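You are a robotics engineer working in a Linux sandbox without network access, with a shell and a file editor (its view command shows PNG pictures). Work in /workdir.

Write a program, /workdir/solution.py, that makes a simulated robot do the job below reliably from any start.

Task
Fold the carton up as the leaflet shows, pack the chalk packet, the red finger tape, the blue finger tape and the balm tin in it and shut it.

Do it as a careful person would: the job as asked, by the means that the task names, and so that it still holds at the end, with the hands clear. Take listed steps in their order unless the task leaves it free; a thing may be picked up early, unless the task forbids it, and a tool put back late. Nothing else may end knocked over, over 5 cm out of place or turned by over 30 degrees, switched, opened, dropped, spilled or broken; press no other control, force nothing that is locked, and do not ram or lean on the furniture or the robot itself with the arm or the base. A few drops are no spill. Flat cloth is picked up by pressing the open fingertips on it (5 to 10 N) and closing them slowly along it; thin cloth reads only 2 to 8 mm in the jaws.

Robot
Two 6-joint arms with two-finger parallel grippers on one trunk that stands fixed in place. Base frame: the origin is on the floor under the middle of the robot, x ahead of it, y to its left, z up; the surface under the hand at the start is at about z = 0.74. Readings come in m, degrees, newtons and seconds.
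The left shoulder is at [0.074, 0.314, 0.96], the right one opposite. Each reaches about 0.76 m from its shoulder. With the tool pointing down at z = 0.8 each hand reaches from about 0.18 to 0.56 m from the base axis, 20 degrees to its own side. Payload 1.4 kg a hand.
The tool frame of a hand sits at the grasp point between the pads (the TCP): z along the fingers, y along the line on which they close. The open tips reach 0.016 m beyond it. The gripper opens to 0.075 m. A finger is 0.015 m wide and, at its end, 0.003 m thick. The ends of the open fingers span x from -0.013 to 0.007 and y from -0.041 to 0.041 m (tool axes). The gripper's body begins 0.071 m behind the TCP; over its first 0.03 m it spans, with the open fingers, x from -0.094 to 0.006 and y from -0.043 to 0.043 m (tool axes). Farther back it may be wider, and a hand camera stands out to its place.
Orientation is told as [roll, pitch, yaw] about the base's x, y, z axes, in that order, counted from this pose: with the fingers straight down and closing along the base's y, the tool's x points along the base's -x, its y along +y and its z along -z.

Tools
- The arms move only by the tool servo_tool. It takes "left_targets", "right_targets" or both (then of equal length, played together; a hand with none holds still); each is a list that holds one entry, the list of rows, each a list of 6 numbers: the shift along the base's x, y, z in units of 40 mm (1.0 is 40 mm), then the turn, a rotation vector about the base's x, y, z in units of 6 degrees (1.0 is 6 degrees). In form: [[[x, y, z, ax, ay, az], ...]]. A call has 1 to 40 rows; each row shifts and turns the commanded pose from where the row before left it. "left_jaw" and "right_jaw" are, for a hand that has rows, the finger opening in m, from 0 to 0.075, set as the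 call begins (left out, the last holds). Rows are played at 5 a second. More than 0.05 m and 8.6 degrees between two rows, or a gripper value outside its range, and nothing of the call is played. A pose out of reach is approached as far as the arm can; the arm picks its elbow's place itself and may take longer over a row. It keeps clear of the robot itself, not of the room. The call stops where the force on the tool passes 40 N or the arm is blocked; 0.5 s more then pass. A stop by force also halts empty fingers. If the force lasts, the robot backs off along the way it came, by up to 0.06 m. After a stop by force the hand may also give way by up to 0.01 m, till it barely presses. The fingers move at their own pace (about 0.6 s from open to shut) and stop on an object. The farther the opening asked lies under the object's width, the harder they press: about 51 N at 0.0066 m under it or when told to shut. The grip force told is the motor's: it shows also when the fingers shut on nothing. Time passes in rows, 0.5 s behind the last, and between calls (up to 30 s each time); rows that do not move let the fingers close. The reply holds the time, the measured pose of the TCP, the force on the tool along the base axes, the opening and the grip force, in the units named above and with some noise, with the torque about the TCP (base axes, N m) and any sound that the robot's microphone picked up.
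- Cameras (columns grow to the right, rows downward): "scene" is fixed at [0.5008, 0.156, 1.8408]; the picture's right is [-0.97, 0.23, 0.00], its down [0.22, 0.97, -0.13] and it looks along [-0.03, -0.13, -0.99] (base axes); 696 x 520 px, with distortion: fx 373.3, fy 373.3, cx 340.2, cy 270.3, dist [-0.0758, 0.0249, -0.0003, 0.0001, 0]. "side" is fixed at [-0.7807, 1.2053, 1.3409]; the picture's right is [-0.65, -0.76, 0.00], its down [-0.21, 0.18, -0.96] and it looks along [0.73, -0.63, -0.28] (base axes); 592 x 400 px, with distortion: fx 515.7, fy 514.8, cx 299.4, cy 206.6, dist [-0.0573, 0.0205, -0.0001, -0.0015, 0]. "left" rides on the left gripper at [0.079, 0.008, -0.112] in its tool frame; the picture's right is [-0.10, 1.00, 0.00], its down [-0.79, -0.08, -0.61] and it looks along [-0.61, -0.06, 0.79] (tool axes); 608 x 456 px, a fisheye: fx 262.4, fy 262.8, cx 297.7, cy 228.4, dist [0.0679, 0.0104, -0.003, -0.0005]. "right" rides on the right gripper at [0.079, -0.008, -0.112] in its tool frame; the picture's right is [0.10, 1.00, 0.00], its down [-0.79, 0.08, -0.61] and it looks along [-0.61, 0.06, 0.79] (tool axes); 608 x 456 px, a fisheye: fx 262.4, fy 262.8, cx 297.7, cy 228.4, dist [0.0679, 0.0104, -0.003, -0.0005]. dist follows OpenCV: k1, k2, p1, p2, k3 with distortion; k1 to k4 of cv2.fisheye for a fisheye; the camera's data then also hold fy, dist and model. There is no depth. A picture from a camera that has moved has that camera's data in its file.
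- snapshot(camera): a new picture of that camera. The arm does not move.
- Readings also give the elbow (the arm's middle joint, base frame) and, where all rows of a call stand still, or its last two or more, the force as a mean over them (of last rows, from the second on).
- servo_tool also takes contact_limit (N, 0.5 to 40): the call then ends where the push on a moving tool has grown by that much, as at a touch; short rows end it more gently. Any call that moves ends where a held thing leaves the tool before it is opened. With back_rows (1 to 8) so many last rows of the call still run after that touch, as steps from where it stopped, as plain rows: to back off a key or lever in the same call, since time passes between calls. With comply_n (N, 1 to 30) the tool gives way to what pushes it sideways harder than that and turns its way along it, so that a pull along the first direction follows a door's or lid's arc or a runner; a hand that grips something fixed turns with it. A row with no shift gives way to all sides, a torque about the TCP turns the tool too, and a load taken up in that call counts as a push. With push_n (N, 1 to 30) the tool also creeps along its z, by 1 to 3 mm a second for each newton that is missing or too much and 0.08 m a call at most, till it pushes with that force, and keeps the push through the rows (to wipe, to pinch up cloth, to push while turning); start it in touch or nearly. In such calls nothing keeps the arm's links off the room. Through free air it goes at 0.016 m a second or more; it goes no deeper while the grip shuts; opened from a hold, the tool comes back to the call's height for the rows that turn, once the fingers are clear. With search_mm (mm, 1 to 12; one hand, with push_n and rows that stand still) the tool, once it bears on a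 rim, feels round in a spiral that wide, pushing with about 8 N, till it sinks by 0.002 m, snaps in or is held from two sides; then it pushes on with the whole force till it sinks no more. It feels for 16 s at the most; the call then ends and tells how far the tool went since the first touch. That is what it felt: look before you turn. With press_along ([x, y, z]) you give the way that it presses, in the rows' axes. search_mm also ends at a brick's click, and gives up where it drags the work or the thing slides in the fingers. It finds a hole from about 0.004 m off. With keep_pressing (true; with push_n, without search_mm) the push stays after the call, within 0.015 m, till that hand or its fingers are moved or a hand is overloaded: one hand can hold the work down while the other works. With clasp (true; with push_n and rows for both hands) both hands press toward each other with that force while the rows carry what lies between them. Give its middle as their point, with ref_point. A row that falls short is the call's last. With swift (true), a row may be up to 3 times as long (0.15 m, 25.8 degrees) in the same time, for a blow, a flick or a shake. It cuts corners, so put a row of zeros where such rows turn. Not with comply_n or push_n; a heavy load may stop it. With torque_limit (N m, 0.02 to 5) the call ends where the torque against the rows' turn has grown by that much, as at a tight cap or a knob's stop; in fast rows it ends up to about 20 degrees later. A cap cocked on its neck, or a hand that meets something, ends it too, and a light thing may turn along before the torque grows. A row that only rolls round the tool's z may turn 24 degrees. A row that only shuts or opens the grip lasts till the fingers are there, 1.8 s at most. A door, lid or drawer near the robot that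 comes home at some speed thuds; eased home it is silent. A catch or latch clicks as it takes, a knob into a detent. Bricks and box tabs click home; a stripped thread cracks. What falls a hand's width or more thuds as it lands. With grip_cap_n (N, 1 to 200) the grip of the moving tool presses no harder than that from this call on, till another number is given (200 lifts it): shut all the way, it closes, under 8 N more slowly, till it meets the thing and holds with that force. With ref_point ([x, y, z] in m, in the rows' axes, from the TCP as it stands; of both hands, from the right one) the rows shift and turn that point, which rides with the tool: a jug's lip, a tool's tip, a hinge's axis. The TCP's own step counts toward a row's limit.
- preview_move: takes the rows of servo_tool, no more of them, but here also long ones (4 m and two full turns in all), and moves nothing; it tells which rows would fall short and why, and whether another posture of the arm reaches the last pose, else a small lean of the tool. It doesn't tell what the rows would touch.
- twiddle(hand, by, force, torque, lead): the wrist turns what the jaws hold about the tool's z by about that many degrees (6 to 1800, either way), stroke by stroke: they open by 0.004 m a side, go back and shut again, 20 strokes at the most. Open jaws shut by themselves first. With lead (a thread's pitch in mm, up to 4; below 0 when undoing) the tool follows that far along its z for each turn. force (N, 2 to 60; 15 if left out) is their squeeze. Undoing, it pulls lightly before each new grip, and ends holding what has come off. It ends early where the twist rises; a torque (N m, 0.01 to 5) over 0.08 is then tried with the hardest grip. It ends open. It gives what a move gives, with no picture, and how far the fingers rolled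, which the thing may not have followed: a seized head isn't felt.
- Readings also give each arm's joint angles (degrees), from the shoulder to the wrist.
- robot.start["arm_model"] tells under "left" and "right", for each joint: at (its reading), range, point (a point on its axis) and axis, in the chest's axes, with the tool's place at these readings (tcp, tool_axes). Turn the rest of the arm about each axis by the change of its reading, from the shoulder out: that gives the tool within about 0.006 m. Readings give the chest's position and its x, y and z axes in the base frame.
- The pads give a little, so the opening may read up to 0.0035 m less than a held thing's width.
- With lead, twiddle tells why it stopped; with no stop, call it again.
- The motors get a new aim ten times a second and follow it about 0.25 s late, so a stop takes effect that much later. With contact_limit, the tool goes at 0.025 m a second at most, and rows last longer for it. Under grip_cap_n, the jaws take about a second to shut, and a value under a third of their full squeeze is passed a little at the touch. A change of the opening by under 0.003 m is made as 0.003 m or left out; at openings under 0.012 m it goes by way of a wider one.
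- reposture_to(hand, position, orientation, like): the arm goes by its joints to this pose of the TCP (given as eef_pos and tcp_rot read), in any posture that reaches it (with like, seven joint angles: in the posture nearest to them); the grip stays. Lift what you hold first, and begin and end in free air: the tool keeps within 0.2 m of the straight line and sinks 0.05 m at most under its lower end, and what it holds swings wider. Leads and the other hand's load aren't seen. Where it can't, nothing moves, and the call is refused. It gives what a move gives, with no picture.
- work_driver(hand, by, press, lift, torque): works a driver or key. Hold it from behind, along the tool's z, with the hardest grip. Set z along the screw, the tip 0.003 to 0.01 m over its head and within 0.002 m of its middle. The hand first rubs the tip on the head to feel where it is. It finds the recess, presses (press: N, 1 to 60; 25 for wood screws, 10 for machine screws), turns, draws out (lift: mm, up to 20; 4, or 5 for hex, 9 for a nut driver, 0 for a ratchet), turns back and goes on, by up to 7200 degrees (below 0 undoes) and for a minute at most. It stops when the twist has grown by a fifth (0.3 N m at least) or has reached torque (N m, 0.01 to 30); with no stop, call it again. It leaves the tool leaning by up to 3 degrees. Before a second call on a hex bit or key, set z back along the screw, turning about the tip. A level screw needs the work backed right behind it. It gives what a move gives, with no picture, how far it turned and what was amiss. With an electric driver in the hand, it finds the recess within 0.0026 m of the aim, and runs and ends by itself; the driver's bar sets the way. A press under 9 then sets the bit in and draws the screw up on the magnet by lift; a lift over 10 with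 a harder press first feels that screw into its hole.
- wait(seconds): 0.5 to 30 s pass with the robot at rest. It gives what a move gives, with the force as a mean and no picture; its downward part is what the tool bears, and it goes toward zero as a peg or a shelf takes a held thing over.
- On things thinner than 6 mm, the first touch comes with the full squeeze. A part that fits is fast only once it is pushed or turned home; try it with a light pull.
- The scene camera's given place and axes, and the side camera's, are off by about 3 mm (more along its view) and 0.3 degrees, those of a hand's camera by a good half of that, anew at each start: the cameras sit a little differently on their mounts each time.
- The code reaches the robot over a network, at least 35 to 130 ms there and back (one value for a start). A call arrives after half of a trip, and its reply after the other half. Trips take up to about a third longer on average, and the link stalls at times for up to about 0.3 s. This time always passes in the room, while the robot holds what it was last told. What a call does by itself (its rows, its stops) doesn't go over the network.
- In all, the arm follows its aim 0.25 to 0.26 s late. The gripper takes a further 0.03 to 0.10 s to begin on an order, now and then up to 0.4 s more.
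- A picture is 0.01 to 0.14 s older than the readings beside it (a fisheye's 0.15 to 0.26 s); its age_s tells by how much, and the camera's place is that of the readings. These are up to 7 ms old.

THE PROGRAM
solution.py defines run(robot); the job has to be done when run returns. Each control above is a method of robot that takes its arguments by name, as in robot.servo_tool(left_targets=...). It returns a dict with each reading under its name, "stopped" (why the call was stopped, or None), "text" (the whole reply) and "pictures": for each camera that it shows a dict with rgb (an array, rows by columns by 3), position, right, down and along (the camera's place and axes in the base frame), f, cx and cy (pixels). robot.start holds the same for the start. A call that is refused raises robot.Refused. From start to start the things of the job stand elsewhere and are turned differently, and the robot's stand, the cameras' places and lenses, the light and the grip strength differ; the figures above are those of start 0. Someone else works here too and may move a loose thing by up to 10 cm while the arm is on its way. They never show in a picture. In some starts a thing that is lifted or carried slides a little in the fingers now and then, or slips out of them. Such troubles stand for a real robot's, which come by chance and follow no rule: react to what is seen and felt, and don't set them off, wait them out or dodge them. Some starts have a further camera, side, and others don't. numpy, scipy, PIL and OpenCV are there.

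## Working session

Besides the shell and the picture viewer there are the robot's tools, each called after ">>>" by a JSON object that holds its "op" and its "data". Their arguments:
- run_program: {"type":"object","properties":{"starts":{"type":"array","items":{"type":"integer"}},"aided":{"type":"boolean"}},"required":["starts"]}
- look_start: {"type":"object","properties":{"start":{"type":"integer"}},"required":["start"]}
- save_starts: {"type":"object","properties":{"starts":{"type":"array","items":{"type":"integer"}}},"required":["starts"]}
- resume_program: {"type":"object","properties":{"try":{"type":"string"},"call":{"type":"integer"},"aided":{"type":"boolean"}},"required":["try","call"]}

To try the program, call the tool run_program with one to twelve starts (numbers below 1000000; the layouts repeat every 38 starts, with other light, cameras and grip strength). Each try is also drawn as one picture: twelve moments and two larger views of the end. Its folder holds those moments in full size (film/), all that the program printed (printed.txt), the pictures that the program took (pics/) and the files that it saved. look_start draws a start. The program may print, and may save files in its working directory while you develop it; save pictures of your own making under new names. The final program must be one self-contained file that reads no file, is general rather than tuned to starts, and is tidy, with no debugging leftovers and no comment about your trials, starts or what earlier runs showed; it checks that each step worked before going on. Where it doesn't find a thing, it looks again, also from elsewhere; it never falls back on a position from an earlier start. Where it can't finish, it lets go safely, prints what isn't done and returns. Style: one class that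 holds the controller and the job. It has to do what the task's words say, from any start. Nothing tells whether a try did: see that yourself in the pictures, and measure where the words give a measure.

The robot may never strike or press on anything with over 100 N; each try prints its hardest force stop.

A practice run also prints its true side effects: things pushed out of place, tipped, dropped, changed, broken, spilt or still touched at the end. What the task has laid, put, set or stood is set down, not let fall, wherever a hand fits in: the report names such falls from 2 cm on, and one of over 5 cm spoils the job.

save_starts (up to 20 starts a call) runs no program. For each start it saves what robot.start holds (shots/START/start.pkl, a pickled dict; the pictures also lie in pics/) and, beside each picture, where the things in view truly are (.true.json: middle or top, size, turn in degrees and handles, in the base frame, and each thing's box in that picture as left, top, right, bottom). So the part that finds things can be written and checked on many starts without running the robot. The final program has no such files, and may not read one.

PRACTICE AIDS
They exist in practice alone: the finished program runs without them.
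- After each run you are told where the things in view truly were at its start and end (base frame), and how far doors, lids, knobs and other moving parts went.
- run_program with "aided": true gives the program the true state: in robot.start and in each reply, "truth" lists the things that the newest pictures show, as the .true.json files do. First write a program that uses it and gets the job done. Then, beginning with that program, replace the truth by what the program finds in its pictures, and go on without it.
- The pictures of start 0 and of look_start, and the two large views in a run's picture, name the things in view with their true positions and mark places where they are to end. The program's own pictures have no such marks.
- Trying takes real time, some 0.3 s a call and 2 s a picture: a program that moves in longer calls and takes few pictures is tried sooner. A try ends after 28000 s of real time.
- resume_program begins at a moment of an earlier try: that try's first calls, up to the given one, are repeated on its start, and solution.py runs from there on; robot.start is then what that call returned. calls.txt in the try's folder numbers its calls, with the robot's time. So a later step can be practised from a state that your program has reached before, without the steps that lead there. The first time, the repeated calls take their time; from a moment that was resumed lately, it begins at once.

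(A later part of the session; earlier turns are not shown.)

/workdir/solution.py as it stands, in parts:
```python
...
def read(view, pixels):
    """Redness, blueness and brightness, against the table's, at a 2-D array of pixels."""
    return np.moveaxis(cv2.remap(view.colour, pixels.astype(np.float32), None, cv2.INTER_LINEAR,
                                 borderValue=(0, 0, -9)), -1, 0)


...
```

>>> {"op": "run_program", "data": {"starts": [330,331,332,333,334,335,336,337,338,339]}}

```text
start 330: the program ran to its end; ended at 1774 s after 1667 calls; force stops 1, the hardest at 40 N; side effects: none; picture: runs/170_start330/film.png
truly, at the start (base frame, m): carton middle [0.419, 0.134, 0.741], turned 143.0 degrees; chalk packet middle [0.633, 0.394, 0.752], turned 77.0 degrees; carton inside top [0.418, 0.133, 0.743], turned 143.0 degrees; finger tape middle [0.504, 0.462, 0.75], turned -114.0 degrees; finger tape middle [0.564, -0.311, 0.75], turned -119.0 degrees; balm tin middle [0.593, -0.087, 0.75], turned -99.0 degrees; carton right front ear middle [0.388, 0.293, 0.741], turned to -0.0 degrees (shut 90.0, open 0.0); carton lid flap middle [0.236, -0.108, 0.741], turned to 0.0 degrees (shut 90.0, open 0.0); carton right side middle [0.323, 0.207, 0.741], turned to 0.0 degrees (shut 90.0, open 0.0); carton left lid wing middle [0.381, -0.1, 0.741], turned to 0.0 degrees (shut 90.0, open 0.0); carton lid middle [0.294, -0.031, 0.741], turned to -0.0 degrees (shut 90.0, open 0.0)
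truly, at the end (base frame, m): carton middle [0.421, 0.074, 0.741], turned 179.0 degrees; chalk packet middle [0.376, 0.046, 0.755], turned -2.0 degrees; carton inside top [0.421, 0.073, 0.743], turned 179.0 degrees; finger tape middle [0.462, 0.041, 0.753], turned 133.0 degrees; finger tape middle [0.382, 0.11, 0.753], turned -90.0 degrees; balm tin middle [0.465, 0.109, 0.753], turned -34.0 degrees; carton right front ear middle [0.356, 0.154, 0.766], turned to 89.6 degrees (shut 90.0, open 0.0); carton wall top middle [0.423, 0.153, 0.79], turned to 94.2 degrees (shut 90.0, open 0.0); carton front wall middle [0.423, 0.156, 0.766], turned to 89.4 degrees (shut 90.0, open 0.0); carton inner wall middle [0.423, 0.149, 0.766], turned to 84.9 degrees (shut 90.0, open 0.0); carton lid flap middle [0.423, 0.144, 0.767], turned to 86.0 degrees (shut 90.0, open 0.0); carton right side middle [0.325, 0.077, 0.766], turned to 90.4 degrees (shut 90.0, open 0.0); carton right lid wing middle [0.329, 0.072, 0.77], turned to 90.7 degrees (shut 90.0, open 0.0); carton left front ear middle [0.49, 0.151, 0.766], turned to 89.6 degrees (shut 90.0, open 0.0); carton lid middle [0.421, 0.067, 0.789], turned to 93.7 degrees (shut 90.0, open 0.0); carton right back ear middle [0.35, -0.002, 0.766], turned to 89.5 degrees (shut 90.0, open 0.0)
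truly, parts that move: carton right front ear turns from 90 (shut) to 0 (open) degrees: -0 at the start, -68.5 to 166.5 on the way, 89.6 at the end; carton lid flap turns from 90 (shut) to 0 (open) degrees: 0 at the start, 0 to 121.8 on the way, 86 at the end; carton right side turns from 90 (shut) to 0 (open) degrees: 0 at the start, 0 to 157.8 on the way, 90.4 at the end; carton left lid wing turns from 90 (shut) to 0 (open) degrees: 0 at the start, 0 to 172 on the way, 94.4 at the end; carton lid turns from 90 (shut) to 0 (open) degrees: -0 at the start, -1.5 to 94.9 on the way, 93.7 at the end; carton right back ear turns from 90 (shut) to 0 (open) degrees: 0 at the start, -68.4 to 163.9 on the way, 89.5 at the end; carton back wall turns from 90 (shut) to 0 (open) degrees: -0 at the start, -0.1 to 90.5 on the way, 87.5 at the end; carton right lid wing turns from 90 (shut) to 0 (open) degrees: 0 at the start, 0 to 172 on the way, 90.7 at the end
Trying again: stopped in row 1 (left hand): the force on the tool passed its limit at 40 N (the readings are from after the stop); the commanded pose is now the measured one

start 331: the program ran to its end; ended at 1592 s after 1559 calls; force stops 0; side effects: none; picture: runs/170_start331/film.png
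truly, at the start (base frame, m): carton middle [0.346, 0.053, 0.741], turned 156.0 degrees; chalk packet middle [0.518, 0.311, 0.752], turned 40.0 degrees; carton inside top [0.345, 0.052, 0.743], turned 156.0 degrees; finger tape middle [0.381, 0.372, 0.75], turned 81.0 degrees; finger tape middle [0.633, -0.27, 0.75], turned -166.0 degrees; balm tin middle [0.413, -0.428, 0.75], turned 42.0 degrees; carton front wall middle [0.389, 0.151, 0.741], turned to -0.0 degrees (shut 90.0, open 0.0); carton wall top middle [0.4, 0.176, 0.741], turned to -0.0 degrees (shut 90.0, open 0.0); carton inner wall middle [0.411, 0.201, 0.741], turned to -0.0 degrees (shut 90.0, open 0.0); carton right front ear middle [0.278, 0.2, 0.741], turned to -0.0 degrees (shut 90.0, open 0.0); carton lid middle [0.262, -0.136, 0.741], turned to -0.0 degrees (shut 90.0, open 0.0); carton right side middle [0.235, 0.102, 0.741], turned to 0.0 degrees (shut 90.0, open 0.0); carton left lid wing middle [0.362, -0.184, 0.741], turned to 0.0 degrees (shut 90.0, open 0.0); carton back wall middle [0.303, -0.044, 0.741], turned to -0.0 degrees (shut 90.0, open 0.0); carton left front ear middle [0.5, 0.103, 0.741], turned to -0.0 degrees (shut 90.0, open 0.0); carton left back ear middle [0.414, -0.092, 0.741], turned to 0.0 degrees (shut 90.0, open 0.0)
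truly, at the end (base frame, m): carton middle [0.404, 0.071, 0.741], turned 178.0 degrees; chalk packet middle [0.359, 0.044, 0.755], turned -2.0 degrees; carton inside top [0.403, 0.07, 0.743], turned 178.0 degrees; finger tape middle [0.448, 0.041, 0.753], turned -22.0 degrees; finger tape middle [0.363, 0.108, 0.753], turned -79.0 degrees; balm tin middle [0.444, 0.103, 0.753], turned 124.0 degrees; carton right front ear middle [0.339, 0.152, 0.766], turned to 89.6 degrees (shut 90.0, open 0.0); carton wall top middle [0.406, 0.15, 0.79], turned to 93.9 degrees (shut 90.0, open 0.0); carton front wall middle [0.406, 0.153, 0.766], turned to 89.4 degrees (shut 90.0, open 0.0); carton inner wall middle [0.406, 0.146, 0.766], turned to 85.3 degrees (shut 90.0, open 0.0); carton lid flap middle [0.406, 0.141, 0.764], turned to 84.8 degrees (shut 90.0, open 0.0); carton right side middle [0.307, 0.075, 0.766], turned to 89.9 degrees (shut 90.0, open 0.0); carton left front ear middle [0.473, 0.147, 0.766], turned to 89.6 degrees (shut 90.0, open 0.0); carton right lid wing middle [0.311, 0.07, 0.768], turned to 90.2 degrees (shut 90.0, open 0.0); carton lid middle [0.403, 0.064, 0.787], turned to 94.9 degrees (shut 90.0, open 0.0); carton right back ear middle [0.332, -0.005, 0.766], turned to 89.4 degrees (shut 90.0, open 0.0)
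truly, parts that move: carton front wall turns from 90 (shut) to 0 (open) degrees: -0 at the start, -0.1 to 90.6 on the way, 89.4 at the end; carton wall top turns from 90 (shut) to 0 (open) degrees: -0 at the start, -0 to 97.8 on the way, 93.9 at the end; carton inner wall turns from 90 (shut) to 0 (open) degrees: -0 at the start, -0.2 to 99.4 on the way, 85.3 at the end; carton right front ear turns from 90 (shut) to 0 (open) degrees: -0 at the start, -71 to 163.1 on the way, 89.6 at the end; carton lid turns from 90 (shut) to 0 (open) degrees: -0 at the start, -1.7 to 94.9 on the way, 94.9 at the end; carton right side turns from 90 (shut) to 0 (open) degrees: 0 at the start, 0 to 158.4 on the way, 89.9 at the end; carton left lid wing turns from 90 (shut) to 0 (open) degrees: 0 at the start, 0 to 172 on the way, 94.8 at the end; carton back wall turns from 90 (shut) to 0 (open) degrees: -0 at the start, -0.1 to 90.5 on the way, 87.6 at the end

start 332: the program ran to its end; ended at 1638 s after 1548 calls; force stops 0; side effects: none; picture: runs/170_start332/film.png
truly, at the start (base frame, m): carton middle [0.472, 0.078, 0.741], turned 162.0 degrees; chalk packet middle [0.639, 0.378, 0.752], turned 170.0 degrees; carton inside top [0.472, 0.076, 0.743], turned 162.0 degrees; finger tape middle [0.365, 0.303, 0.75], turned 66.0 degrees; finger tape middle [0.55, -0.259, 0.75], turned 2.0 degrees; balm tin middle [0.498, -0.332, 0.75], turned 17.0 degrees; carton right lid wing middle [0.302, -0.089, 0.741], turned to 0.0 degrees (shut 90.0, open 0.0); carton right back ear middle [0.325, 0.014, 0.741], turned to 0.0 degrees (shut 90.0, open 0.0); carton lid middle [0.409, -0.12, 0.741], turned to 0.0 degrees (shut 90.0, open 0.0); carton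 back wall middle [0.44, -0.024, 0.741], turned to -0.0 degrees (shut 90.0, open 0.0); carton lid flap middle [0.379, -0.212, 0.741], turned to 0.0 degrees (shut 90.0, open 0.0); carton right side middle [0.357, 0.115, 0.741], turned to 0.0 degrees (shut 90.0, open 0.0); carton right front ear middle [0.39, 0.217, 0.741], turned to -0.0 degrees (shut 90.0, open 0.0); carton left lid wing middle [0.513, -0.157, 0.741], turned to 0.0 degrees (shut 90.0, open 0.0); carton left back ear middle [0.555, -0.06, 0.741], turned to 0.0 degrees (shut 90.0, open 0.0); carton front wall middle [0.505, 0.179, 0.741], turned to -0.0 degrees (shut 90.0, open 0.0)
truly, at the end (base frame, m): carton middle [0.406, 0.059, 0.741], turned 179.0 degrees; chalk packet middle [0.363, 0.03, 0.755], turned 178.0 degrees; carton inside top [0.406, 0.057, 0.743], turned 179.0 degrees; finger tape middle [0.449, 0.023, 0.753], turned -20.0 degrees; finger tape middle [0.367, 0.098, 0.753], turned 84.0 degrees; balm tin middle [0.449, 0.092, 0.753], turned 108.0 degrees; carton right front ear middle [0.341, 0.139, 0.766], turned to 89.6 degrees (shut 90.0, open 0.0); carton wall top middle [0.409, 0.137, 0.79], turned to 93.0 degrees (shut 90.0, open 0.0); carton front wall middle [0.409, 0.14, 0.766], turned to 89.4 degrees (shut 90.0, open 0.0); carton inner wall middle [0.408, 0.133, 0.766], turned to 86.2 degrees (shut 90.0, open 0.0); carton lid flap middle [0.408, 0.129, 0.766], turned to 85.6 degrees (shut 90.0, open 0.0); carton left front ear middle [0.476, 0.135, 0.766], turned to 89.6 degrees (shut 90.0, open 0.0); carton right side middle [0.31, 0.061, 0.766], turned to 90.2 degrees (shut 90.0, open 0.0); carton right lid wing middle [0.314, 0.057, 0.769], turned to 90.1 degrees (shut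 90.0, open 0.0); carton lid middle [0.406, 0.052, 0.788], turned to 94.1 degrees (shut 90.0, open 0.0); carton right back ear middle [0.336, -0.018, 0.766], turned to 89.5 degrees (shut 90.0, open 0.0)
truly, parts that move: carton right lid wing turns from 90 (shut) to 0 (open) degrees: 0 at the start, 0 to 172 on the way, 90.1 at the end; carton right back ear turns from 90 (shut) to 0 (open) degrees: 0 at the start, -69.5 to 164.1 on the way, 89.5 at the end; carton lid turns from 90 (shut) to 0 (open) degrees: 0 at the start, -4 to 94.1 on the way, 94.1 at the end; carton back wall turns from 90 (shut) to 0 (open) degrees: -0 at the start, -0.1 to 90.5 on the way, 87.1 at the end; carton lid flap turns from 90 (shut) to 0 (open) degrees: 0 at the start, 0 to 111.3 on the way, 85.6 at the end; carton right side turns from 90 (shut) to 0 (open) degrees: 0 at the start, 0 to 158 on the way, 90.2 at the end; carton right front ear turns from 90 (shut) to 0 (open) degrees: -0 at the start, -69.5 to 166.4 on the way, 89.6 at the end; carton left lid wing turns from 90 (shut) to 0 (open) degrees: 0 at the start, 0 to 172 on the way, 94.2 at the end

start 333: the program ran to its end; ended at 1666 s after 1559 calls; force stops 0; side effects: none; picture: runs/170_start333/film.png
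truly, at the start (base frame, m): carton middle [0.502, 0.09, 0.741], turned -175.0 degrees; chalk packet middle [0.541, 0.473, 0.752], turned 153.0 degrees; carton inside top [0.502, 0.088, 0.743], turned -175.0 degrees; finger tape middle [0.449, 0.305, 0.75], turned -61.0 degrees; finger tape middle [0.464, -0.297, 0.75], turned -49.0 degrees; balm tin middle [0.665, -0.35, 0.75], turned 146.0 degrees; carton right front ear middle [0.373, 0.187, 0.741], turned to -0.0 degrees (shut 90.0, open 0.0); carton inner wall middle [0.489, 0.251, 0.741], turned to 0.0 degrees (shut 90.0, open 0.0); carton wall top middle [0.491, 0.223, 0.741], turned to -0.0 degrees (shut 90.0, open 0.0); carton front wall middle [0.493, 0.196, 0.741], turned to -0.0 degrees (shut 90.0, open 0.0); carton right side middle [0.382, 0.08, 0.741], turned to 0.0 degrees (shut 90.0, open 0.0); carton left front ear middle [0.614, 0.207, 0.741], turned to -0.0 degrees (shut 90.0, open 0.0); carton right back ear middle [0.391, -0.026, 0.741], turned to 0.0 degrees (shut 90.0, open 0.0); carton right lid wing middle [0.409, -0.129, 0.741], turned to 0.0 degrees (shut 90.0, open 0.0); carton left side middle [0.623, 0.1, 0.741], turned to 0.0 degrees (shut 90.0, open 0.0); carton back wall middle [0.511, -0.016, 0.741], turned to -0.0 degrees (shut 90.0, open 0.0)
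truly, at the end (base frame, m): carton middle [0.422, 0.079, 0.741], turned 180.0 degrees; chalk packet middle [0.381, 0.055, 0.755], turned 180.0 degrees; carton inside top [0.422, 0.078, 0.743], turned 180.0 degrees; finger tape middle [0.465, 0.049, 0.753], turned -155.0 degrees; finger tape middle [0.385, 0.12, 0.753], turned 42.0 degrees; balm tin middle [0.465, 0.116, 0.753], turned -124.0 degrees; carton right front ear middle [0.355, 0.158, 0.766], turned to 89.6 degrees (shut 90.0, open 0.0); carton wall top middle [0.422, 0.158, 0.791], turned to 88.9 degrees (shut 90.0, open 0.0); carton front wall middle [0.422, 0.161, 0.766], turned to 89.4 degrees (shut 90.0, open 0.0); carton inner wall middle [0.422, 0.154, 0.767], turned to 90.3 degrees (shut 90.0, open 0.0); carton lid flap middle [0.422, 0.15, 0.764], turned to 84.8 degrees (shut 90.0, open 0.0); carton right side middle [0.325, 0.08, 0.766], turned to 90.3 degrees (shut 90.0, open 0.0); carton left front ear middle [0.489, 0.158, 0.766], turned to 89.6 degrees (shut 90.0, open 0.0); carton right lid wing middle [0.33, 0.075, 0.768], turned to 90.5 degrees (shut 90.0, open 0.0); carton lid middle [0.422, 0.072, 0.787], turned to 94.9 degrees (shut 90.0, open 0.0); carton left lid wing middle [0.512, 0.074, 0.768], turned to 93.4 degrees (shut 90.0, open 0.0)
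truly, parts that move: carton right front ear turns from 90 (shut) to 0 (open) degrees: -0 at the start, -70.1 to 165.8 on the way, 89.6 at the end; carton inner wall turns from 90 (shut) to 0 (open) degrees: 0 at the start, -0.3 to 107.9 on the way, 90.3 at the end; carton wall top turns from 90 (shut) to 0 (open) degrees: -0 at the start, -0 to 97.8 on the way, 88.9 at the end; carton front wall turns from 90 (shut) to 0 (open) degrees: -0 at the start, -0.1 to 91.3 on the way, 89.4 at the end; carton right side turns from 90 (shut) to 0 (open) degrees: 0 at the start, 0 to 158.2 on the way, 90.3 at the end; carton left front ear turns from 90 (shut) to 0 (open) degrees: -0 at the start, -21.9 to 166.9 on the way, 89.6 at the end; carton right back ear turns from 90 (shut) to 0 (open) degrees: 0 at the start, -70 to 163.8 on the way, 89.5 at the end; carton right lid wing turns from 90 (shut) to 0 (open) degrees: 0 at the start, 0 to 172 on the way, 90.5 at the end

start 334: the program ran to its end; ended at 1633 s after 1579 calls; force stops 0; side effects: none; picture: runs/170_start334/film.png
truly, at the start (base frame, m): carton middle [0.432, 0.123, 0.741], turned -158.0 degrees; chalk packet middle [0.58, 0.322, 0.752], turned 98.0 degrees; carton inside top [0.433, 0.122, 0.743], turned -158.0 degrees; finger tape middle [0.336, 0.388, 0.75], turned 156.0 degrees; finger tape middle [0.409, -0.254, 0.75], turned -98.0 degrees; balm tin middle [0.469, -0.358, 0.75], turned -3.0 degrees; carton wall top middle [0.381, 0.247, 0.741], turned to -0.0 degrees (shut 90.0, open 0.0); carton front wall middle [0.392, 0.222, 0.741], turned to -0.0 degrees (shut 90.0, open 0.0); carton inner wall middle [0.371, 0.273, 0.741], turned to -0.0 degrees (shut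 90.0, open 0.0); carton right front ear middle [0.279, 0.177, 0.741], turned to -0.0 degrees (shut 90.0, open 0.0); carton left front ear middle [0.503, 0.269, 0.741], turned to -0.0 degrees (shut 90.0, open 0.0); carton right side middle [0.32, 0.077, 0.741], turned to 0.0 degrees (shut 90.0, open 0.0); carton right back ear middle [0.36, -0.02, 0.741], turned to 0.0 degrees (shut 90.0, open 0.0); carton left side middle [0.544, 0.169, 0.741], turned to 0.0 degrees (shut 90.0, open 0.0); carton right lid wing middle [0.41, -0.113, 0.741], turned to 0.0 degrees (shut 90.0, open 0.0); carton back wall middle [0.472, 0.025, 0.741], turned to -0.0 degrees (shut 90.0, open 0.0)
truly, at the end (base frame, m): carton middle [0.411, 0.072, 0.741], turned -180.0 degrees; chalk packet middle [0.371, 0.047, 0.755], turned -179.0 degrees; carton inside top [0.411, 0.071, 0.743], turned -180.0 degrees; finger tape middle [0.456, 0.044, 0.753], turned 48.0 degrees; finger tape middle [0.372, 0.118, 0.753], turned -14.0 degrees; balm tin middle [0.45, 0.112, 0.753], turned 68.0 degrees; carton right front ear middle [0.344, 0.151, 0.766], turned to 89.6 degrees (shut 90.0, open 0.0); carton wall top middle [0.411, 0.151, 0.79], turned to 93.5 degrees (shut 90.0, open 0.0); carton front wall middle [0.411, 0.154, 0.766], turned to 89.4 degrees (shut 90.0, open 0.0); carton inner wall middle [0.411, 0.147, 0.766], turned to 85.7 degrees (shut 90.0, open 0.0); carton lid flap middle [0.411, 0.143, 0.765], turned to 85.3 degrees (shut 90.0, open 0.0); carton left front ear middle [0.478, 0.151, 0.766], turned to 89.6 degrees (shut 90.0, open 0.0); carton right side middle [0.315, 0.072, 0.766], turned to 90.0 degrees (shut 90.0, open 0.0); carton right lid wing middle [0.319, 0.068,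 0.769], turned to 90.4 degrees (shut 90.0, open 0.0); carton lid middle [0.411, 0.065, 0.788], turned to 94.4 degrees (shut 90.0, open 0.0); carton left lid wing middle [0.502, 0.068, 0.769], turned to 94.7 degrees (shut 90.0, open 0.0)
truly, parts that move: carton wall top turns from 90 (shut) to 0 (open) degrees: -0 at the start, -0 to 97.9 on the way, 93.5 at the end; carton front wall turns from 90 (shut) to 0 (open) degrees: -0 at the start, -0.1 to 91.2 on the way, 89.4 at the end; carton inner wall turns from 90 (shut) to 0 (open) degrees: -0 at the start, -0.2 to 99.5 on the way, 85.7 at the end; carton right front ear turns from 90 (shut) to 0 (open) degrees: -0 at the start, -68.8 to 168.2 on the way, 89.6 at the end; carton left front ear turns from 90 (shut) to 0 (open) degrees: -0 at the start, -34.7 to 166.1 on the way, 89.6 at the end; carton right side turns from 90 (shut) to 0 (open) degrees: 0 at the start, 0 to 157.8 on the way, 90 at the end; carton right back ear turns from 90 (shut) to 0 (open) degrees: 0 at the start, -68.8 to 163.3 on the way, 89.4 at the end; carton left side turns from 90 (shut) to 0 (open) degrees: 0 at the start, 0 to 148.2 on the way, 90.1 at the end

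start 335: the program ran to its end; ended at 2057 s after 1839 calls; force stops 0; side effects: none; picture: runs/170_start335/film.png
truly, at the start (base frame, m): carton middle [0.459, 0.066, 0.741], turned 147.0 degrees; chalk packet middle [0.554, 0.34, 0.752], turned 89.0 degrees; carton inside top [0.458, 0.065, 0.743], turned 147.0 degrees; finger tape middle [0.389, 0.342, 0.75], turned -88.0 degrees; finger tape middle [0.725, -0.406, 0.75], turned -153.0 degrees; balm tin middle [0.482, -0.338, 0.75], turned -30.0 degrees; carton right side middle [0.357, 0.132, 0.741], turned to 0.0 degrees (shut 90.0, open 0.0); carton right back ear middle [0.3, 0.044, 0.741], turned to 0.0 degrees (shut 90.0, open 0.0); carton lid middle [0.346, -0.107, 0.741], turned to -0.0 degrees (shut 90.0, open 0.0); carton lid flap middle [0.293, -0.188, 0.741], turned to 0.0 degrees (shut 90.0, open 0.0); carton right front ear middle [0.416, 0.222, 0.741], turned to -0.0 degrees (shut 90.0, open 0.0); carton right lid wing middle [0.251, -0.05, 0.741], turned to 0.0 degrees (shut 90.0, open 0.0); carton back wall middle [0.401, -0.023, 0.741], turned to -0.0 degrees (shut 90.0, open 0.0); carton left lid wing middle [0.437, -0.17, 0.741], turned to 0.0 degrees (shut 90.0, open 0.0); carton front wall middle [0.517, 0.156, 0.741], turned to -0.0 degrees (shut 90.0, open 0.0); carton wall top middle [0.532, 0.179, 0.741], turned to -0.0 degrees (shut 90.0, open 0.0)
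truly, at the end (base frame, m): carton middle [0.404, 0.069, 0.741], turned -177.0 degrees; chalk packet middle [0.366, 0.036, 0.755], turned 3.0 degrees; carton inside top [0.404, 0.067, 0.743], turned -177.0 degrees; finger tape middle [0.449, 0.042, 0.753], turned 179.0 degrees; finger tape middle [0.365, 0.103, 0.753], turned -46.0 degrees; balm tin middle [0.445, 0.106, 0.753], turned 68.0 degrees; carton right front ear middle [0.333, 0.143, 0.765], turned to 89.6 degrees (shut 90.0, open 0.0); carton wall top middle [0.399, 0.147, 0.791], turned to 89.7 degrees (shut 90.0, open 0.0); carton front wall middle [0.399, 0.151, 0.766], turned to 89.4 degrees (shut 90.0, open 0.0); carton inner wall middle [0.4, 0.144, 0.766], turned to 90.1 degrees (shut 90.0, open 0.0); carton lid flap middle [0.4, 0.139, 0.764], turned to 84.1 degrees (shut 90.0, open 0.0); carton left front ear middle [0.467, 0.151, 0.766], turned to 89.6 degrees (shut 90.0, open 0.0); carton right side middle [0.308, 0.063, 0.766], turned to 91.2 degrees (shut 90.0, open 0.0); carton right lid wing middle [0.313, 0.059, 0.768], turned to 91.2 degrees (shut 90.0, open 0.0); carton lid middle [0.404, 0.062, 0.787], turned to 94.8 degrees (shut 90.0, open 0.0); carton right back ear middle [0.34, -0.013, 0.765], turned to 89.5 degrees (shut 90.0, open 0.0)
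truly, parts that move: carton right side turns from 90 (shut) to 0 (open) degrees: 0 at the start, -0.1 to 158.5 on the way, 91.2 at the end; carton right back ear turns from 90 (shut) to 0 (open) degrees: 0 at the start, -71.2 to 172 on the way, 89.5 at the end; carton lid turns from 90 (shut) to 0 (open) degrees: -0 at the start, -4.7 to 94.8 on the way, 94.8 at the end; carton lid flap turns from 90 (shut) to 0 (open) degrees: 0 at the start, 0 to 111.5 on the way, 84.1 at the end; carton right front ear turns from 90 (shut) to 0 (open) degrees: -0 at the start, -71.2 to 166.1 on the way, 89.6 at the end; carton right lid wing turns from 90 (shut) to 0 (open) degrees: 0 at the start, 0 to 172 on the way, 91.2 at the end; carton back wall turns from 90 (shut) to 0 (open) degrees: -0 at the start, -0.1 to 90.6 on the way, 87.7 at the end; carton left lid wing turns from 90 (shut) to 0 (open) degrees: 0 at the start, 0 to 172 on the way, 90.9 at the end

start 336: the program ran to its end; ended at 1638 s after 1521 calls; force stops 0; side effects: none; picture: runs/170_start336/film.png
truly, at the start (base frame, m): carton middle [0.441, 0.08, 0.741], turned -168.0 degrees; chalk packet middle [0.646, 0.322, 0.752], turned -85.0 degrees; carton inside top [0.441, 0.079, 0.743], turned -168.0 degrees; finger tape middle [0.436, 0.466, 0.75], turned 85.0 degrees; finger tape middle [0.49, -0.347, 0.75], turned -108.0 degrees; balm tin middle [0.713, -0.293, 0.75], turned 115.0 degrees; carton right front ear middle [0.3, 0.16, 0.741], turned to -0.0 degrees (shut 90.0, open 0.0); carton right side middle [0.322, 0.055, 0.741], turned to 0.0 degrees (shut 90.0, open 0.0); carton front wall middle [0.418, 0.184, 0.741], turned to -0.0 degrees (shut 90.0, open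 0.0); carton wall top middle [0.413, 0.212, 0.741], turned to -0.0 degrees (shut 90.0, open 0.0); carton inner wall middle [0.407, 0.238, 0.741], turned to -0.0 degrees (shut 90.0, open 0.0); carton right back ear middle [0.345, -0.048, 0.741], turned to 0.0 degrees (shut 90.0, open 0.0); carton back wall middle [0.463, -0.024, 0.741], turned to -0.0 degrees (shut 90.0, open 0.0); carton left front ear middle [0.536, 0.211, 0.741], turned to -0.0 degrees (shut 90.0, open 0.0); carton left side middle [0.559, 0.106, 0.741], turned to 0.0 degrees (shut 90.0, open 0.0); carton right lid wing middle [0.377, -0.149, 0.741], turned to 0.0 degrees (shut 90.0, open 0.0)
truly, at the end (base frame, m): carton middle [0.414, 0.061, 0.741], turned 179.0 degrees; chalk packet middle [0.374, 0.032, 0.755], turned -1.0 degrees; carton inside top [0.414, 0.059, 0.743], turned 179.0 degrees; finger tape middle [0.457, 0.029, 0.753], turned -29.0 degrees; finger tape middle [0.375, 0.104, 0.753], turned -17.0 degrees; balm tin middle [0.454, 0.1, 0.753], turned -155.0 degrees; carton right front ear middle [0.349, 0.14, 0.766], turned to 89.6 degrees (shut 90.0, open 0.0); carton wall top middle [0.416, 0.139, 0.791], turned to 89.4 degrees (shut 90.0, open 0.0); carton front wall middle [0.416, 0.143, 0.766], turned to 89.4 degrees (shut 90.0, open 0.0); carton inner wall middle [0.416, 0.136, 0.766], turned to 89.9 degrees (shut 90.0, open 0.0); carton lid flap middle [0.416, 0.131, 0.764], turned to 84.7 degrees (shut 90.0, open 0.0); carton left front ear middle [0.483, 0.138, 0.766], turned to 89.6 degrees (shut 90.0, open 0.0); carton right side middle [0.318, 0.063, 0.766], turned to 90.2 degrees (shut 90.0, open 0.0); carton right lid wing middle [0.322, 0.058, 0.768], turned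 to 90.3 degrees (shut 90.0, open 0.0); carton lid middle [0.414, 0.054, 0.787], turned to 94.9 degrees (shut 90.0, open 0.0); carton right back ear middle [0.344, -0.016, 0.766], turned to 89.5 degrees (shut 90.0, open 0.0)
truly, parts that move: carton right front ear turns from 90 (shut) to 0 (open) degrees: -0 at the start, -71.8 to 166.3 on the way, 89.6 at the end; carton right side turns from 90 (shut) to 0 (open) degrees: 0 at the start, 0 to 158.7 on the way, 90.2 at the end; carton front wall turns from 90 (shut) to 0 (open) degrees: -0 at the start, -0.1 to 90.8 on the way, 89.4 at the end; carton wall top turns from 90 (shut) to 0 (open) degrees: -0 at the start, -0.1 to 97.8 on the way, 89.4 at the end; carton inner wall turns from 90 (shut) to 0 (open) degrees: -0 at the start, -0.1 to 110.1 on the way, 89.9 at the end; carton right back ear turns from 90 (shut) to 0 (open) degrees: 0 at the start, -71.8 to 164.4 on the way, 89.5 at the end; carton back wall turns from 90 (shut) to 0 (open) degrees: -0 at the start, -0.1 to 90.5 on the way, 87.6 at the end; carton left front ear turns from 90 (shut) to 0 (open) degrees: -0 at the start, -34.9 to 166.2 on the way, 89.6 at the end

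start 337: the program ran to its end; ended at 1649 s after 1609 calls; force stops 0; side effects: none; picture: runs/170_start337/film.png
truly, at the start (base frame, m): carton middle [0.498, 0.019, 0.741], turned 154.0 degrees; chalk packet middle [0.618, 0.361, 0.752], turned 96.0 degrees; carton inside top [0.498, 0.017, 0.743], turned 154.0 degrees; finger tape middle [0.451, 0.414, 0.75], turned -67.0 degrees; finger tape middle [0.379, -0.396, 0.75], turned -91.0 degrees; balm tin middle [0.56, -0.369, 0.75], turned -41.0 degrees; carton lid flap middle [0.367, -0.255, 0.741], turned to 0.0 degrees (shut 90.0, open 0.0); carton lid middle [0.409, -0.168, 0.741], turned to 0.0 degrees (shut 90.0, open 0.0); carton right lid wing middle [0.308, -0.123, 0.741], turned to 0.0 degrees (shut 90.0, open 0.0); carton left lid wing middle [0.508, -0.219, 0.741], turned to 0.0 degrees (shut 90.0, open 0.0); carton right front ear middle [0.436, 0.168, 0.741], turned to -0.0 degrees (shut 90.0, open 0.0)
truly, at the end (base frame, m): carton middle [0.429, 0.097, 0.741], turned 179.0 degrees; chalk packet middle [0.387, 0.071, 0.755], turned 180.0 degrees; carton inside top [0.429, 0.095, 0.743], turned 179.0 degrees; finger tape middle [0.474, 0.064, 0.753], turned -173.0 degrees; finger tape middle [0.393, 0.138, 0.753], turned 14.0 degrees; balm tin middle [0.475, 0.134, 0.753], turned 29.0 degrees; carton right front ear middle [0.364, 0.177, 0.766], turned to 89.6 degrees (shut 90.0, open 0.0); carton wall top middle [0.431, 0.175, 0.79], turned to 93.6 degrees (shut 90.0, open 0.0); carton front wall middle [0.431, 0.178, 0.766], turned to 89.4 degrees (shut 90.0, open 0.0); carton inner wall middle [0.431, 0.171, 0.766], turned to 85.6 degrees (shut 90.0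, open 0.0); carton lid flap middle [0.431, 0.167, 0.765], turned to 85.4 degrees (shut 90.0, open 0.0); carton right side middle [0.333, 0.099, 0.766], turned to 89.8 degrees (shut 90.0, open 0.0); carton right lid wing middle [0.337, 0.094, 0.769], turned to 90.6 degrees (shut 90.0, open 0.0); carton left front ear middle [0.498, 0.173, 0.766], turned to 89.6 degrees (shut 90.0, open 0.0); carton lid middle [0.429, 0.089, 0.788], turned to 94.3 degrees (shut 90.0, open 0.0); carton right back ear middle [0.358, 0.02, 0.766], turned to 89.4 degrees (shut 90.0, open 0.0)
truly, parts that move: carton lid flap turns from 90 (shut) to 0 (open) degrees: 0 at the start, 0 to 111.6 on the way, 85.4 at the end; carton lid turns from 90 (shut) to 0 (open) degrees: 0 at the start, -1.5 to 94.9 on the way, 94.3 at the end; carton right lid wing turns from 90 (shut) to 0 (open) degrees: 0 at the start, 0 to 172 on the way, 90.6 at the end; carton left lid wing turns from 90 (shut) to 0 (open) degrees: 0 at the start, 0 to 172 on the way, 94 at the end; carton right front ear turns from 90 (shut) to 0 (open) degrees: -0 at the start, -69.3 to 162.2 on the way, 89.6 at the end; carton right side turns from 90 (shut) to 0 (open) degrees: 0 at the start, 0 to 158 on the way, 89.8 at the end; carton right back ear turns from 90 (shut) to 0 (open) degrees: 0 at the start, -69.2 to 163.3 on the way, 89.4 at the end; carton back wall turns from 90 (shut) to 0 (open) degrees: -0 at the start, -0.1 to 90.5 on the way, 87.5 at the end

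start 338: the program ran to its end; ended at 1719 s after 1673 calls; force stops 0; side effects: none; picture: runs/170_start338/film.png
truly, at the start (base frame, m): carton middle [0.502, 0.021, 0.741], turned 163.0 degrees; chalk packet middle [0.565, 0.425, 0.752], turned -29.0 degrees; carton inside top [0.502, 0.019, 0.743], turned 163.0 degrees; finger tape middle [0.44, 0.276, 0.75], turned 155.0 degrees; finger tape middle [0.527, -0.408, 0.75], turned -83.0 degrees; balm tin middle [0.611, -0.361, 0.75], turned -164.0 degrees; carton right lid wing middle [0.335, -0.149, 0.741], turned to 0.0 degrees (shut 90.0, open 0.0); carton lid middle [0.442, -0.178, 0.741], turned to -0.0 degrees (shut 90.0, open 0.0); carton right side middle [0.386, 0.056, 0.741], turned to 0.0 degrees (shut 90.0, open 0.0); carton right front ear middle [0.418, 0.159, 0.741], turned to -0.0 degrees (shut 90.0, open 0.0); carton lid flap middle [0.414, -0.27, 0.741], turned to 0.0 degrees (shut 90.0, open 0.0); carton right back ear middle [0.356, -0.045, 0.741], turned to 0.0 degrees (shut 90.0, open 0.0); carton back wall middle [0.471, -0.081, 0.741], turned to -0.0 degrees (shut 90.0, open 0.0); carton left lid wing middle [0.547, -0.213, 0.741], turned to 0.0 degrees (shut 90.0, open 0.0); carton front wall middle [0.533, 0.122, 0.741], turned to -0.0 degrees (shut 90.0, open 0.0); carton wall top middle [0.541, 0.149, 0.741], turned to -0.0 degrees (shut 90.0, open 0.0)
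truly, at the end (base frame, m): carton middle [0.421, 0.071, 0.741], turned 179.0 degrees; chalk packet middle [0.381, 0.042, 0.755], turned 0.0 degrees; carton inside top [0.421, 0.069, 0.743], turned 179.0 degrees; finger tape middle [0.465, 0.041, 0.753], turned 69.0 degrees; finger tape middle [0.378, 0.107, 0.753], turned 15.0 degrees; balm tin middle [0.46, 0.11, 0.753], turned -69.0 degrees; carton right front ear middle [0.355, 0.15, 0.766], turned to 89.6 degrees (shut 90.0, open 0.0); carton wall top middle [0.422, 0.149, 0.791], turned to 90.1 degrees (shut 90.0, open 0.0); carton front wall middle [0.422, 0.153, 0.766], turned to 89.4 degrees (shut 90.0, open 0.0); carton inner wall middle [0.422, 0.146, 0.766], turned to 89.1 degrees (shut 90.0, open 0.0); carton lid flap middle [0.422, 0.141, 0.766], turned to 85.5 degrees (shut 90.0, open 0.0); carton right side middle [0.325, 0.072, 0.766], turned to 89.7 degrees (shut 90.0, open 0.0); carton right lid wing middle [0.329, 0.068, 0.769], turned to 89.2 degrees (shut 90.0, open 0.0); carton left front ear middle [0.489, 0.148, 0.766], turned to 89.6 degrees (shut 90.0, open 0.0); carton lid middle [0.421, 0.064, 0.788], turned to 94.2 degrees (shut 90.0, open 0.0); carton right back ear middle [0.351, -0.007, 0.766], turned to 89.4 degrees (shut 90.0, open 0.0)
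truly, parts that move: carton right lid wing turns from 90 (shut) to 0 (open) degrees: 0 at the start, 0 to 172 on the way, 89.2 at the end; carton lid turns from 90 (shut) to 0 (open) degrees: -0 at the start, -2.1 to 94.2 on the way, 94.2 at the end; carton right side turns from 90 (shut) to 0 (open) degrees: 0 at the start, 0 to 157.9 on the way, 89.7 at the end; carton right front ear turns from 90 (shut) to 0 (open) degrees: -0 at the start, -68.7 to 166.7 on the way, 89.6 at the end; carton lid flap turns from 90 (shut) to 0 (open) degrees: 0 at the start, 0 to 112.1 on the way, 85.5 at the end; carton right back ear turns from 90 (shut) to 0 (open) degrees: 0 at the start, -68.6 to 162.8 on the way, 89.4 at the end; carton back wall turns from 90 (shut) to 0 (open) degrees: -0 at the start, -0.3 to 90.5 on the way, 87 at the end; carton left lid wing turns from 90 (shut) to 0 (open) degrees: 0 at the start, 0 to 172 on the way, 93.6 at the end

start 339: the program ran to its end; ended at 1564 s after 1523 calls; force stops 0; side effects: none; picture: runs/170_start339/film.png
truly, at the start (base frame, m): carton middle [0.439, 0.135, 0.741], turned -180.0 degrees; chalk packet middle [0.459, 0.399, 0.752], turned 58.0 degrees; carton inside top [0.439, 0.133, 0.743], turned -180.0 degrees; finger tape middle [0.362, 0.501, 0.75], turned 177.0 degrees; finger tape middle [0.577, -0.361, 0.75], turned -14.0 degrees; balm tin middle [0.629, -0.209, 0.75], turned 49.0 degrees; carton right front ear middle [0.317, 0.241, 0.741], turned to -0.0 degrees (shut 90.0, open 0.0); carton right side middle [0.318, 0.134, 0.741], turned to 0.0 degrees (shut 90.0, open 0.0); carton wall top middle [0.438, 0.269, 0.741], turned to -0.0 degrees (shut 90.0, open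 0.0); carton front wall middle [0.438, 0.241, 0.741], turned to -0.0 degrees (shut 90.0, open 0.0); carton inner wall middle [0.438, 0.296, 0.741], turned to 0.0 degrees (shut 90.0, open 0.0); carton right back ear middle [0.319, 0.028, 0.741], turned to 0.0 degrees (shut 90.0, open 0.0); carton left front ear middle [0.56, 0.243, 0.741], turned to -0.0 degrees (shut 90.0, open 0.0); carton back wall middle [0.44, 0.028, 0.741], turned to -0.0 degrees (shut 90.0, open 0.0); carton lid flap middle [0.442, -0.169, 0.741], turned to 0.0 degrees (shut 90.0, open 0.0); carton left side middle [0.56, 0.135, 0.741], turned to 0.0 degrees (shut 90.0, open 0.0)
truly, at the end (base frame, m): carton middle [0.407, 0.072, 0.741], turned 178.0 degrees; chalk packet middle [0.366, 0.048, 0.755], turned -2.0 degrees; carton inside top [0.407, 0.07, 0.743], turned 178.0 degrees; finger tape middle [0.448, 0.041, 0.753], turned 50.0 degrees; finger tape middle [0.368, 0.112, 0.753], turned 82.0 degrees; balm tin middle [0.444, 0.109, 0.753], turned 100.0 degrees; carton right front ear middle [0.343, 0.152, 0.766], turned to 89.6 degrees (shut 90.0, open 0.0); carton wall top middle [0.41, 0.15, 0.791], turned to 88.4 degrees (shut 90.0, open 0.0); carton front wall middle [0.41, 0.153, 0.766], turned to 89.4 degrees (shut 90.0, open 0.0); carton inner wall middle [0.41, 0.146, 0.767], turned to 90.7 degrees (shut 90.0, open 0.0); carton lid flap middle [0.409, 0.142, 0.767], turned to 85.8 degrees (shut 90.0, open 0.0); carton right side middle [0.311, 0.075, 0.766], turned to 90.4 degrees (shut 90.0, open 0.0); carton left front ear middle [0.477, 0.148, 0.766], turned to 89.6 degrees (shut 90.0, open 0.0); carton right lid wing middle [0.315, 0.07, 0.77], turned to 90.6 degrees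 (shut 90.0, open 0.0); carton lid middle [0.407, 0.065, 0.789], turned to 93.9 degrees (shut 90.0, open 0.0); carton right back ear middle [0.336, -0.004, 0.766], turned to 89.5 degrees (shut 90.0, open 0.0)
truly, parts that move: carton right front ear turns from 90 (shut) to 0 (open) degrees: -0 at the start, -71.3 to 164.9 on the way, 89.6 at the end; carton right side turns from 90 (shut) to 0 (open) degrees: 0 at the start, 0 to 158.6 on the way, 90.4 at the end; carton wall top turns from 90 (shut) to 0 (open) degrees: -0 at the start, -0 to 98.1 on the way, 88.4 at the end; carton front wall turns from 90 (shut) to 0 (open) degrees: -0 at the start, -0.1 to 90.8 on the way, 89.4 at the end; carton inner wall turns from 90 (shut) to 0 (open) degrees: 0 at the start, -0.2 to 110.1 on the way, 90.7 at the end; carton right back ear turns from 90 (shut) to 0 (open) degrees: 0 at the start, -71.3 to 164.3 on the way, 89.5 at the end; carton left front ear turns from 90 (shut) to 0 (open) degrees: -0 at the start, -35.1 to 166.5 on the way, 89.6 at the end; carton back wall turns from 90 (shut) to 0 (open) degrees: -0 at the start, -0.1 to 90.5 on the way, 87.5 at the end
```

```bash
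cd /workdir; cmp solution.py cand_170.py && cp solution.py good_170.py && echo saved
for s in 330 331 332 333 334 335 336 337 338 339; do echo "$s: $(cut -c1-110 runs/170_start$s/printed.txt | tr '\n' '|')"; done
echo ---; grep -nE "open\(|pickle|truth|imwrite|imread|start ?[0-9]{2,}|TODO|debug" solution.py; grep -nE "^(import|from|class) " solution.py; grep -n "print(" solution.py
python3 - <<'E'
import ast,re
s=open('solution.py').read(); t=ast.parse(s)
names=[n.name for n in ast.walk(t) if isinstance(n,ast.FunctionDef)]+[x.id for n in t.body if isinstance(n,ast.Assign) for g in n.targets for x in ast.walk(g) if isinstance(x,ast.Name)]
print('unused:',[n for n in set(names) if len(re.findall(r'\b'+n+r'\b',s))<2])
E
ls runs/170_start330/film | tail -3
python3 - <<'E'
from PIL import Image
import glob
ims=[]
for s in range(330,340):
    f=sorted(glob.glob(f'/workdir/runs/170_start{s}/film.png'))[0]
    im=Image.open(f); ims.append(im)
print(ims[0].size)
E
```

```text
saved
330: Trying again: stopped in row 1 (left hand): the force on the tool passed its limit at 40 N (the readings are f|
331: 
332: 
333: 
334: 
335: 
336: 
337: 
338: 
339: 
---
2:import re
3:from collections import namedtuple
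4:from itertools import product
5:from types import SimpleNamespace
7:import cv2
8:import numpy as np
9:from scipy.optimize import least_squares
10:from scipy.spatial import KDTree
11:from scipy.spatial.transform import Rotation
50:class Fault(Exception):
54:class Stopped(Fault):
58:class OutOfReach(Fault):
452:class CartonPacker:
493:                print(f"Gave up: {trouble}. Not done:", "; ".join(name for name, _ in steps[number:]))
507:                print("Trying again:", fault)
1131:                print(f"The {hand} hand could not draw back:", fault)
1814:                print("Trying again:", fault)
unused: []
09_1196s.png
10_1475s.png
11_1774s.png
(1280, 1000)
```

View /workdir/runs/170_start330/film.png

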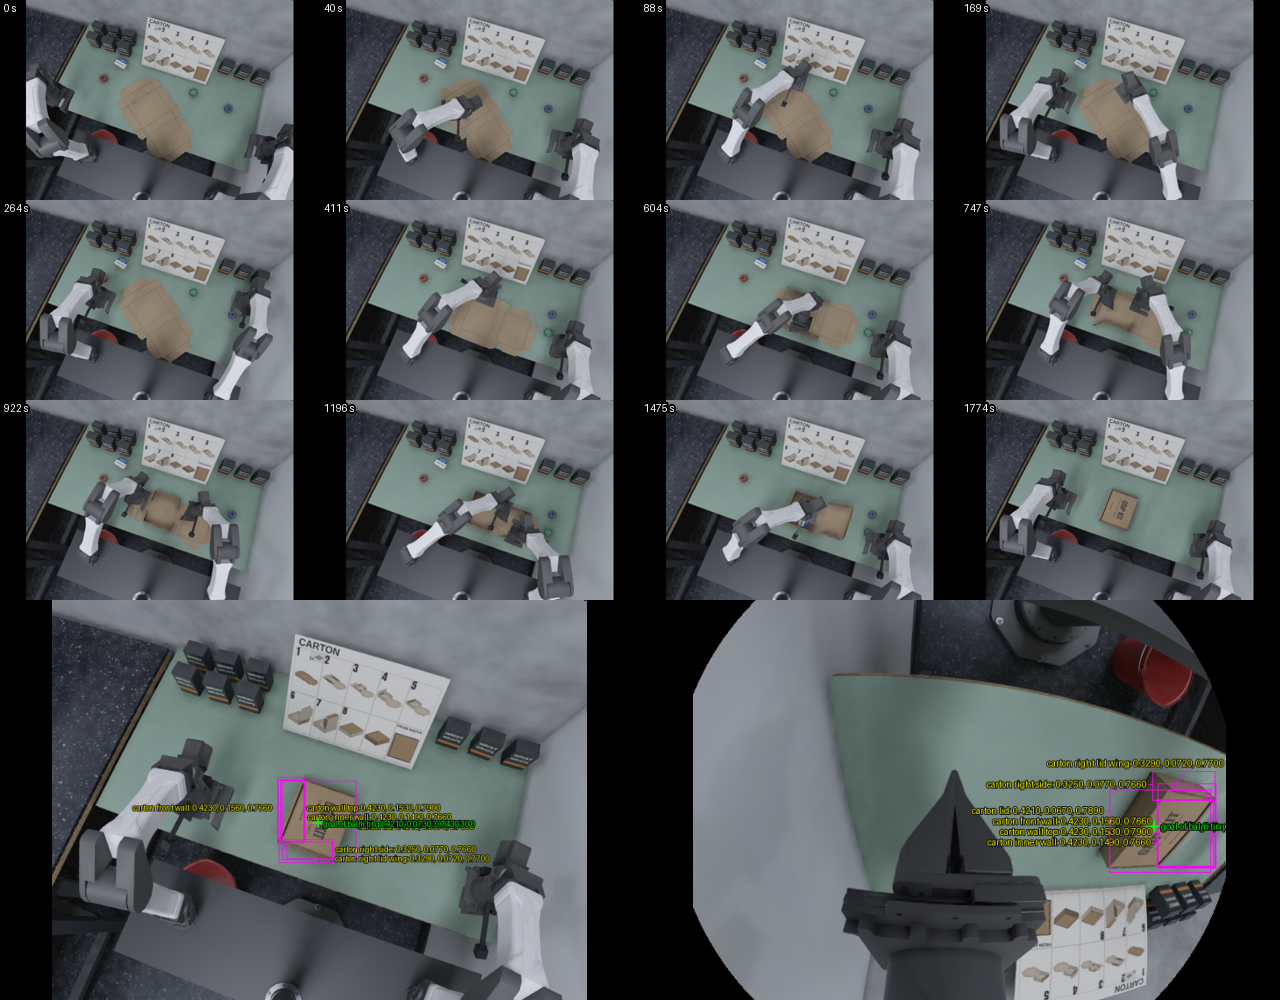

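```bash
cd /workdir; python3 - <<'E'
from PIL import Image, ImageDraw
import glob
M=Image.new('RGB',(5*300,2*260))
for i,s in enumerate(range(330,340)):
    im=Image.open(sorted(glob.glob(f'runs/170_start{s}/film/11_*.png'))[0]).convert('RGB'); w,h=im.size
    c=im.crop((int(w*.22),int(h*.25),int(w*.72),int(h*.83))).resize((300,260)); ImageDraw.Draw(c).text((4,4),str(s),fill='yellow')
    M.paste(c,(i%5*300,i//5*260))
M.save('ends_170.png')
E
cmp solution.py good_170.py && echo same
```

```text
same
```

View /workdir/ends_170.png

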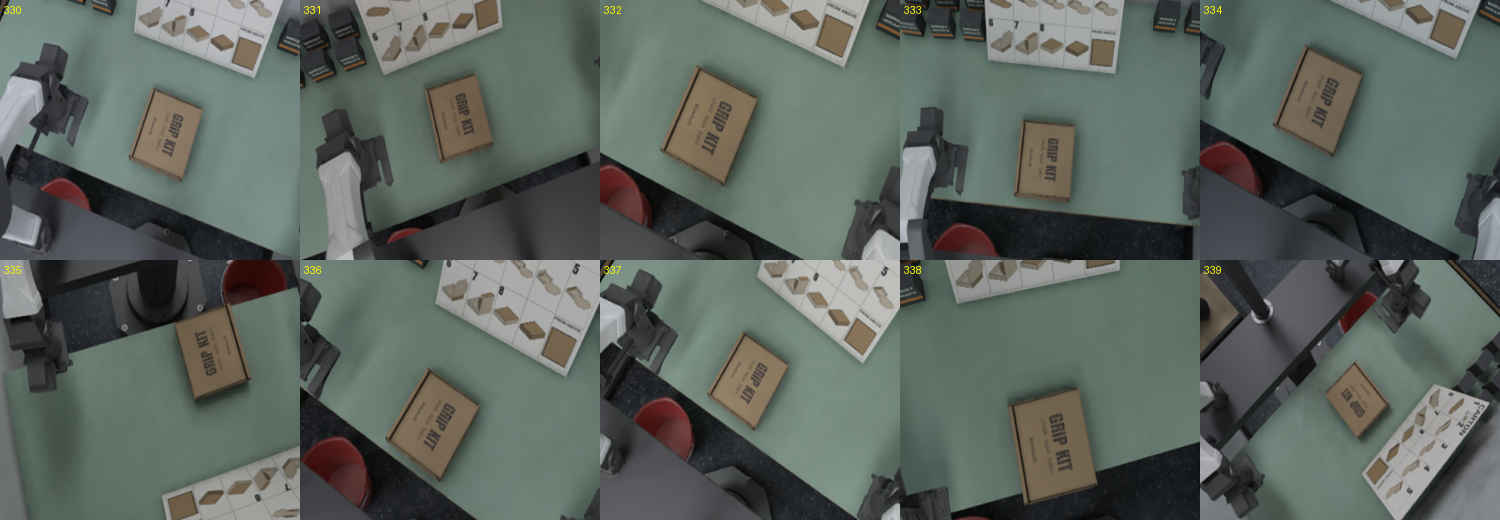

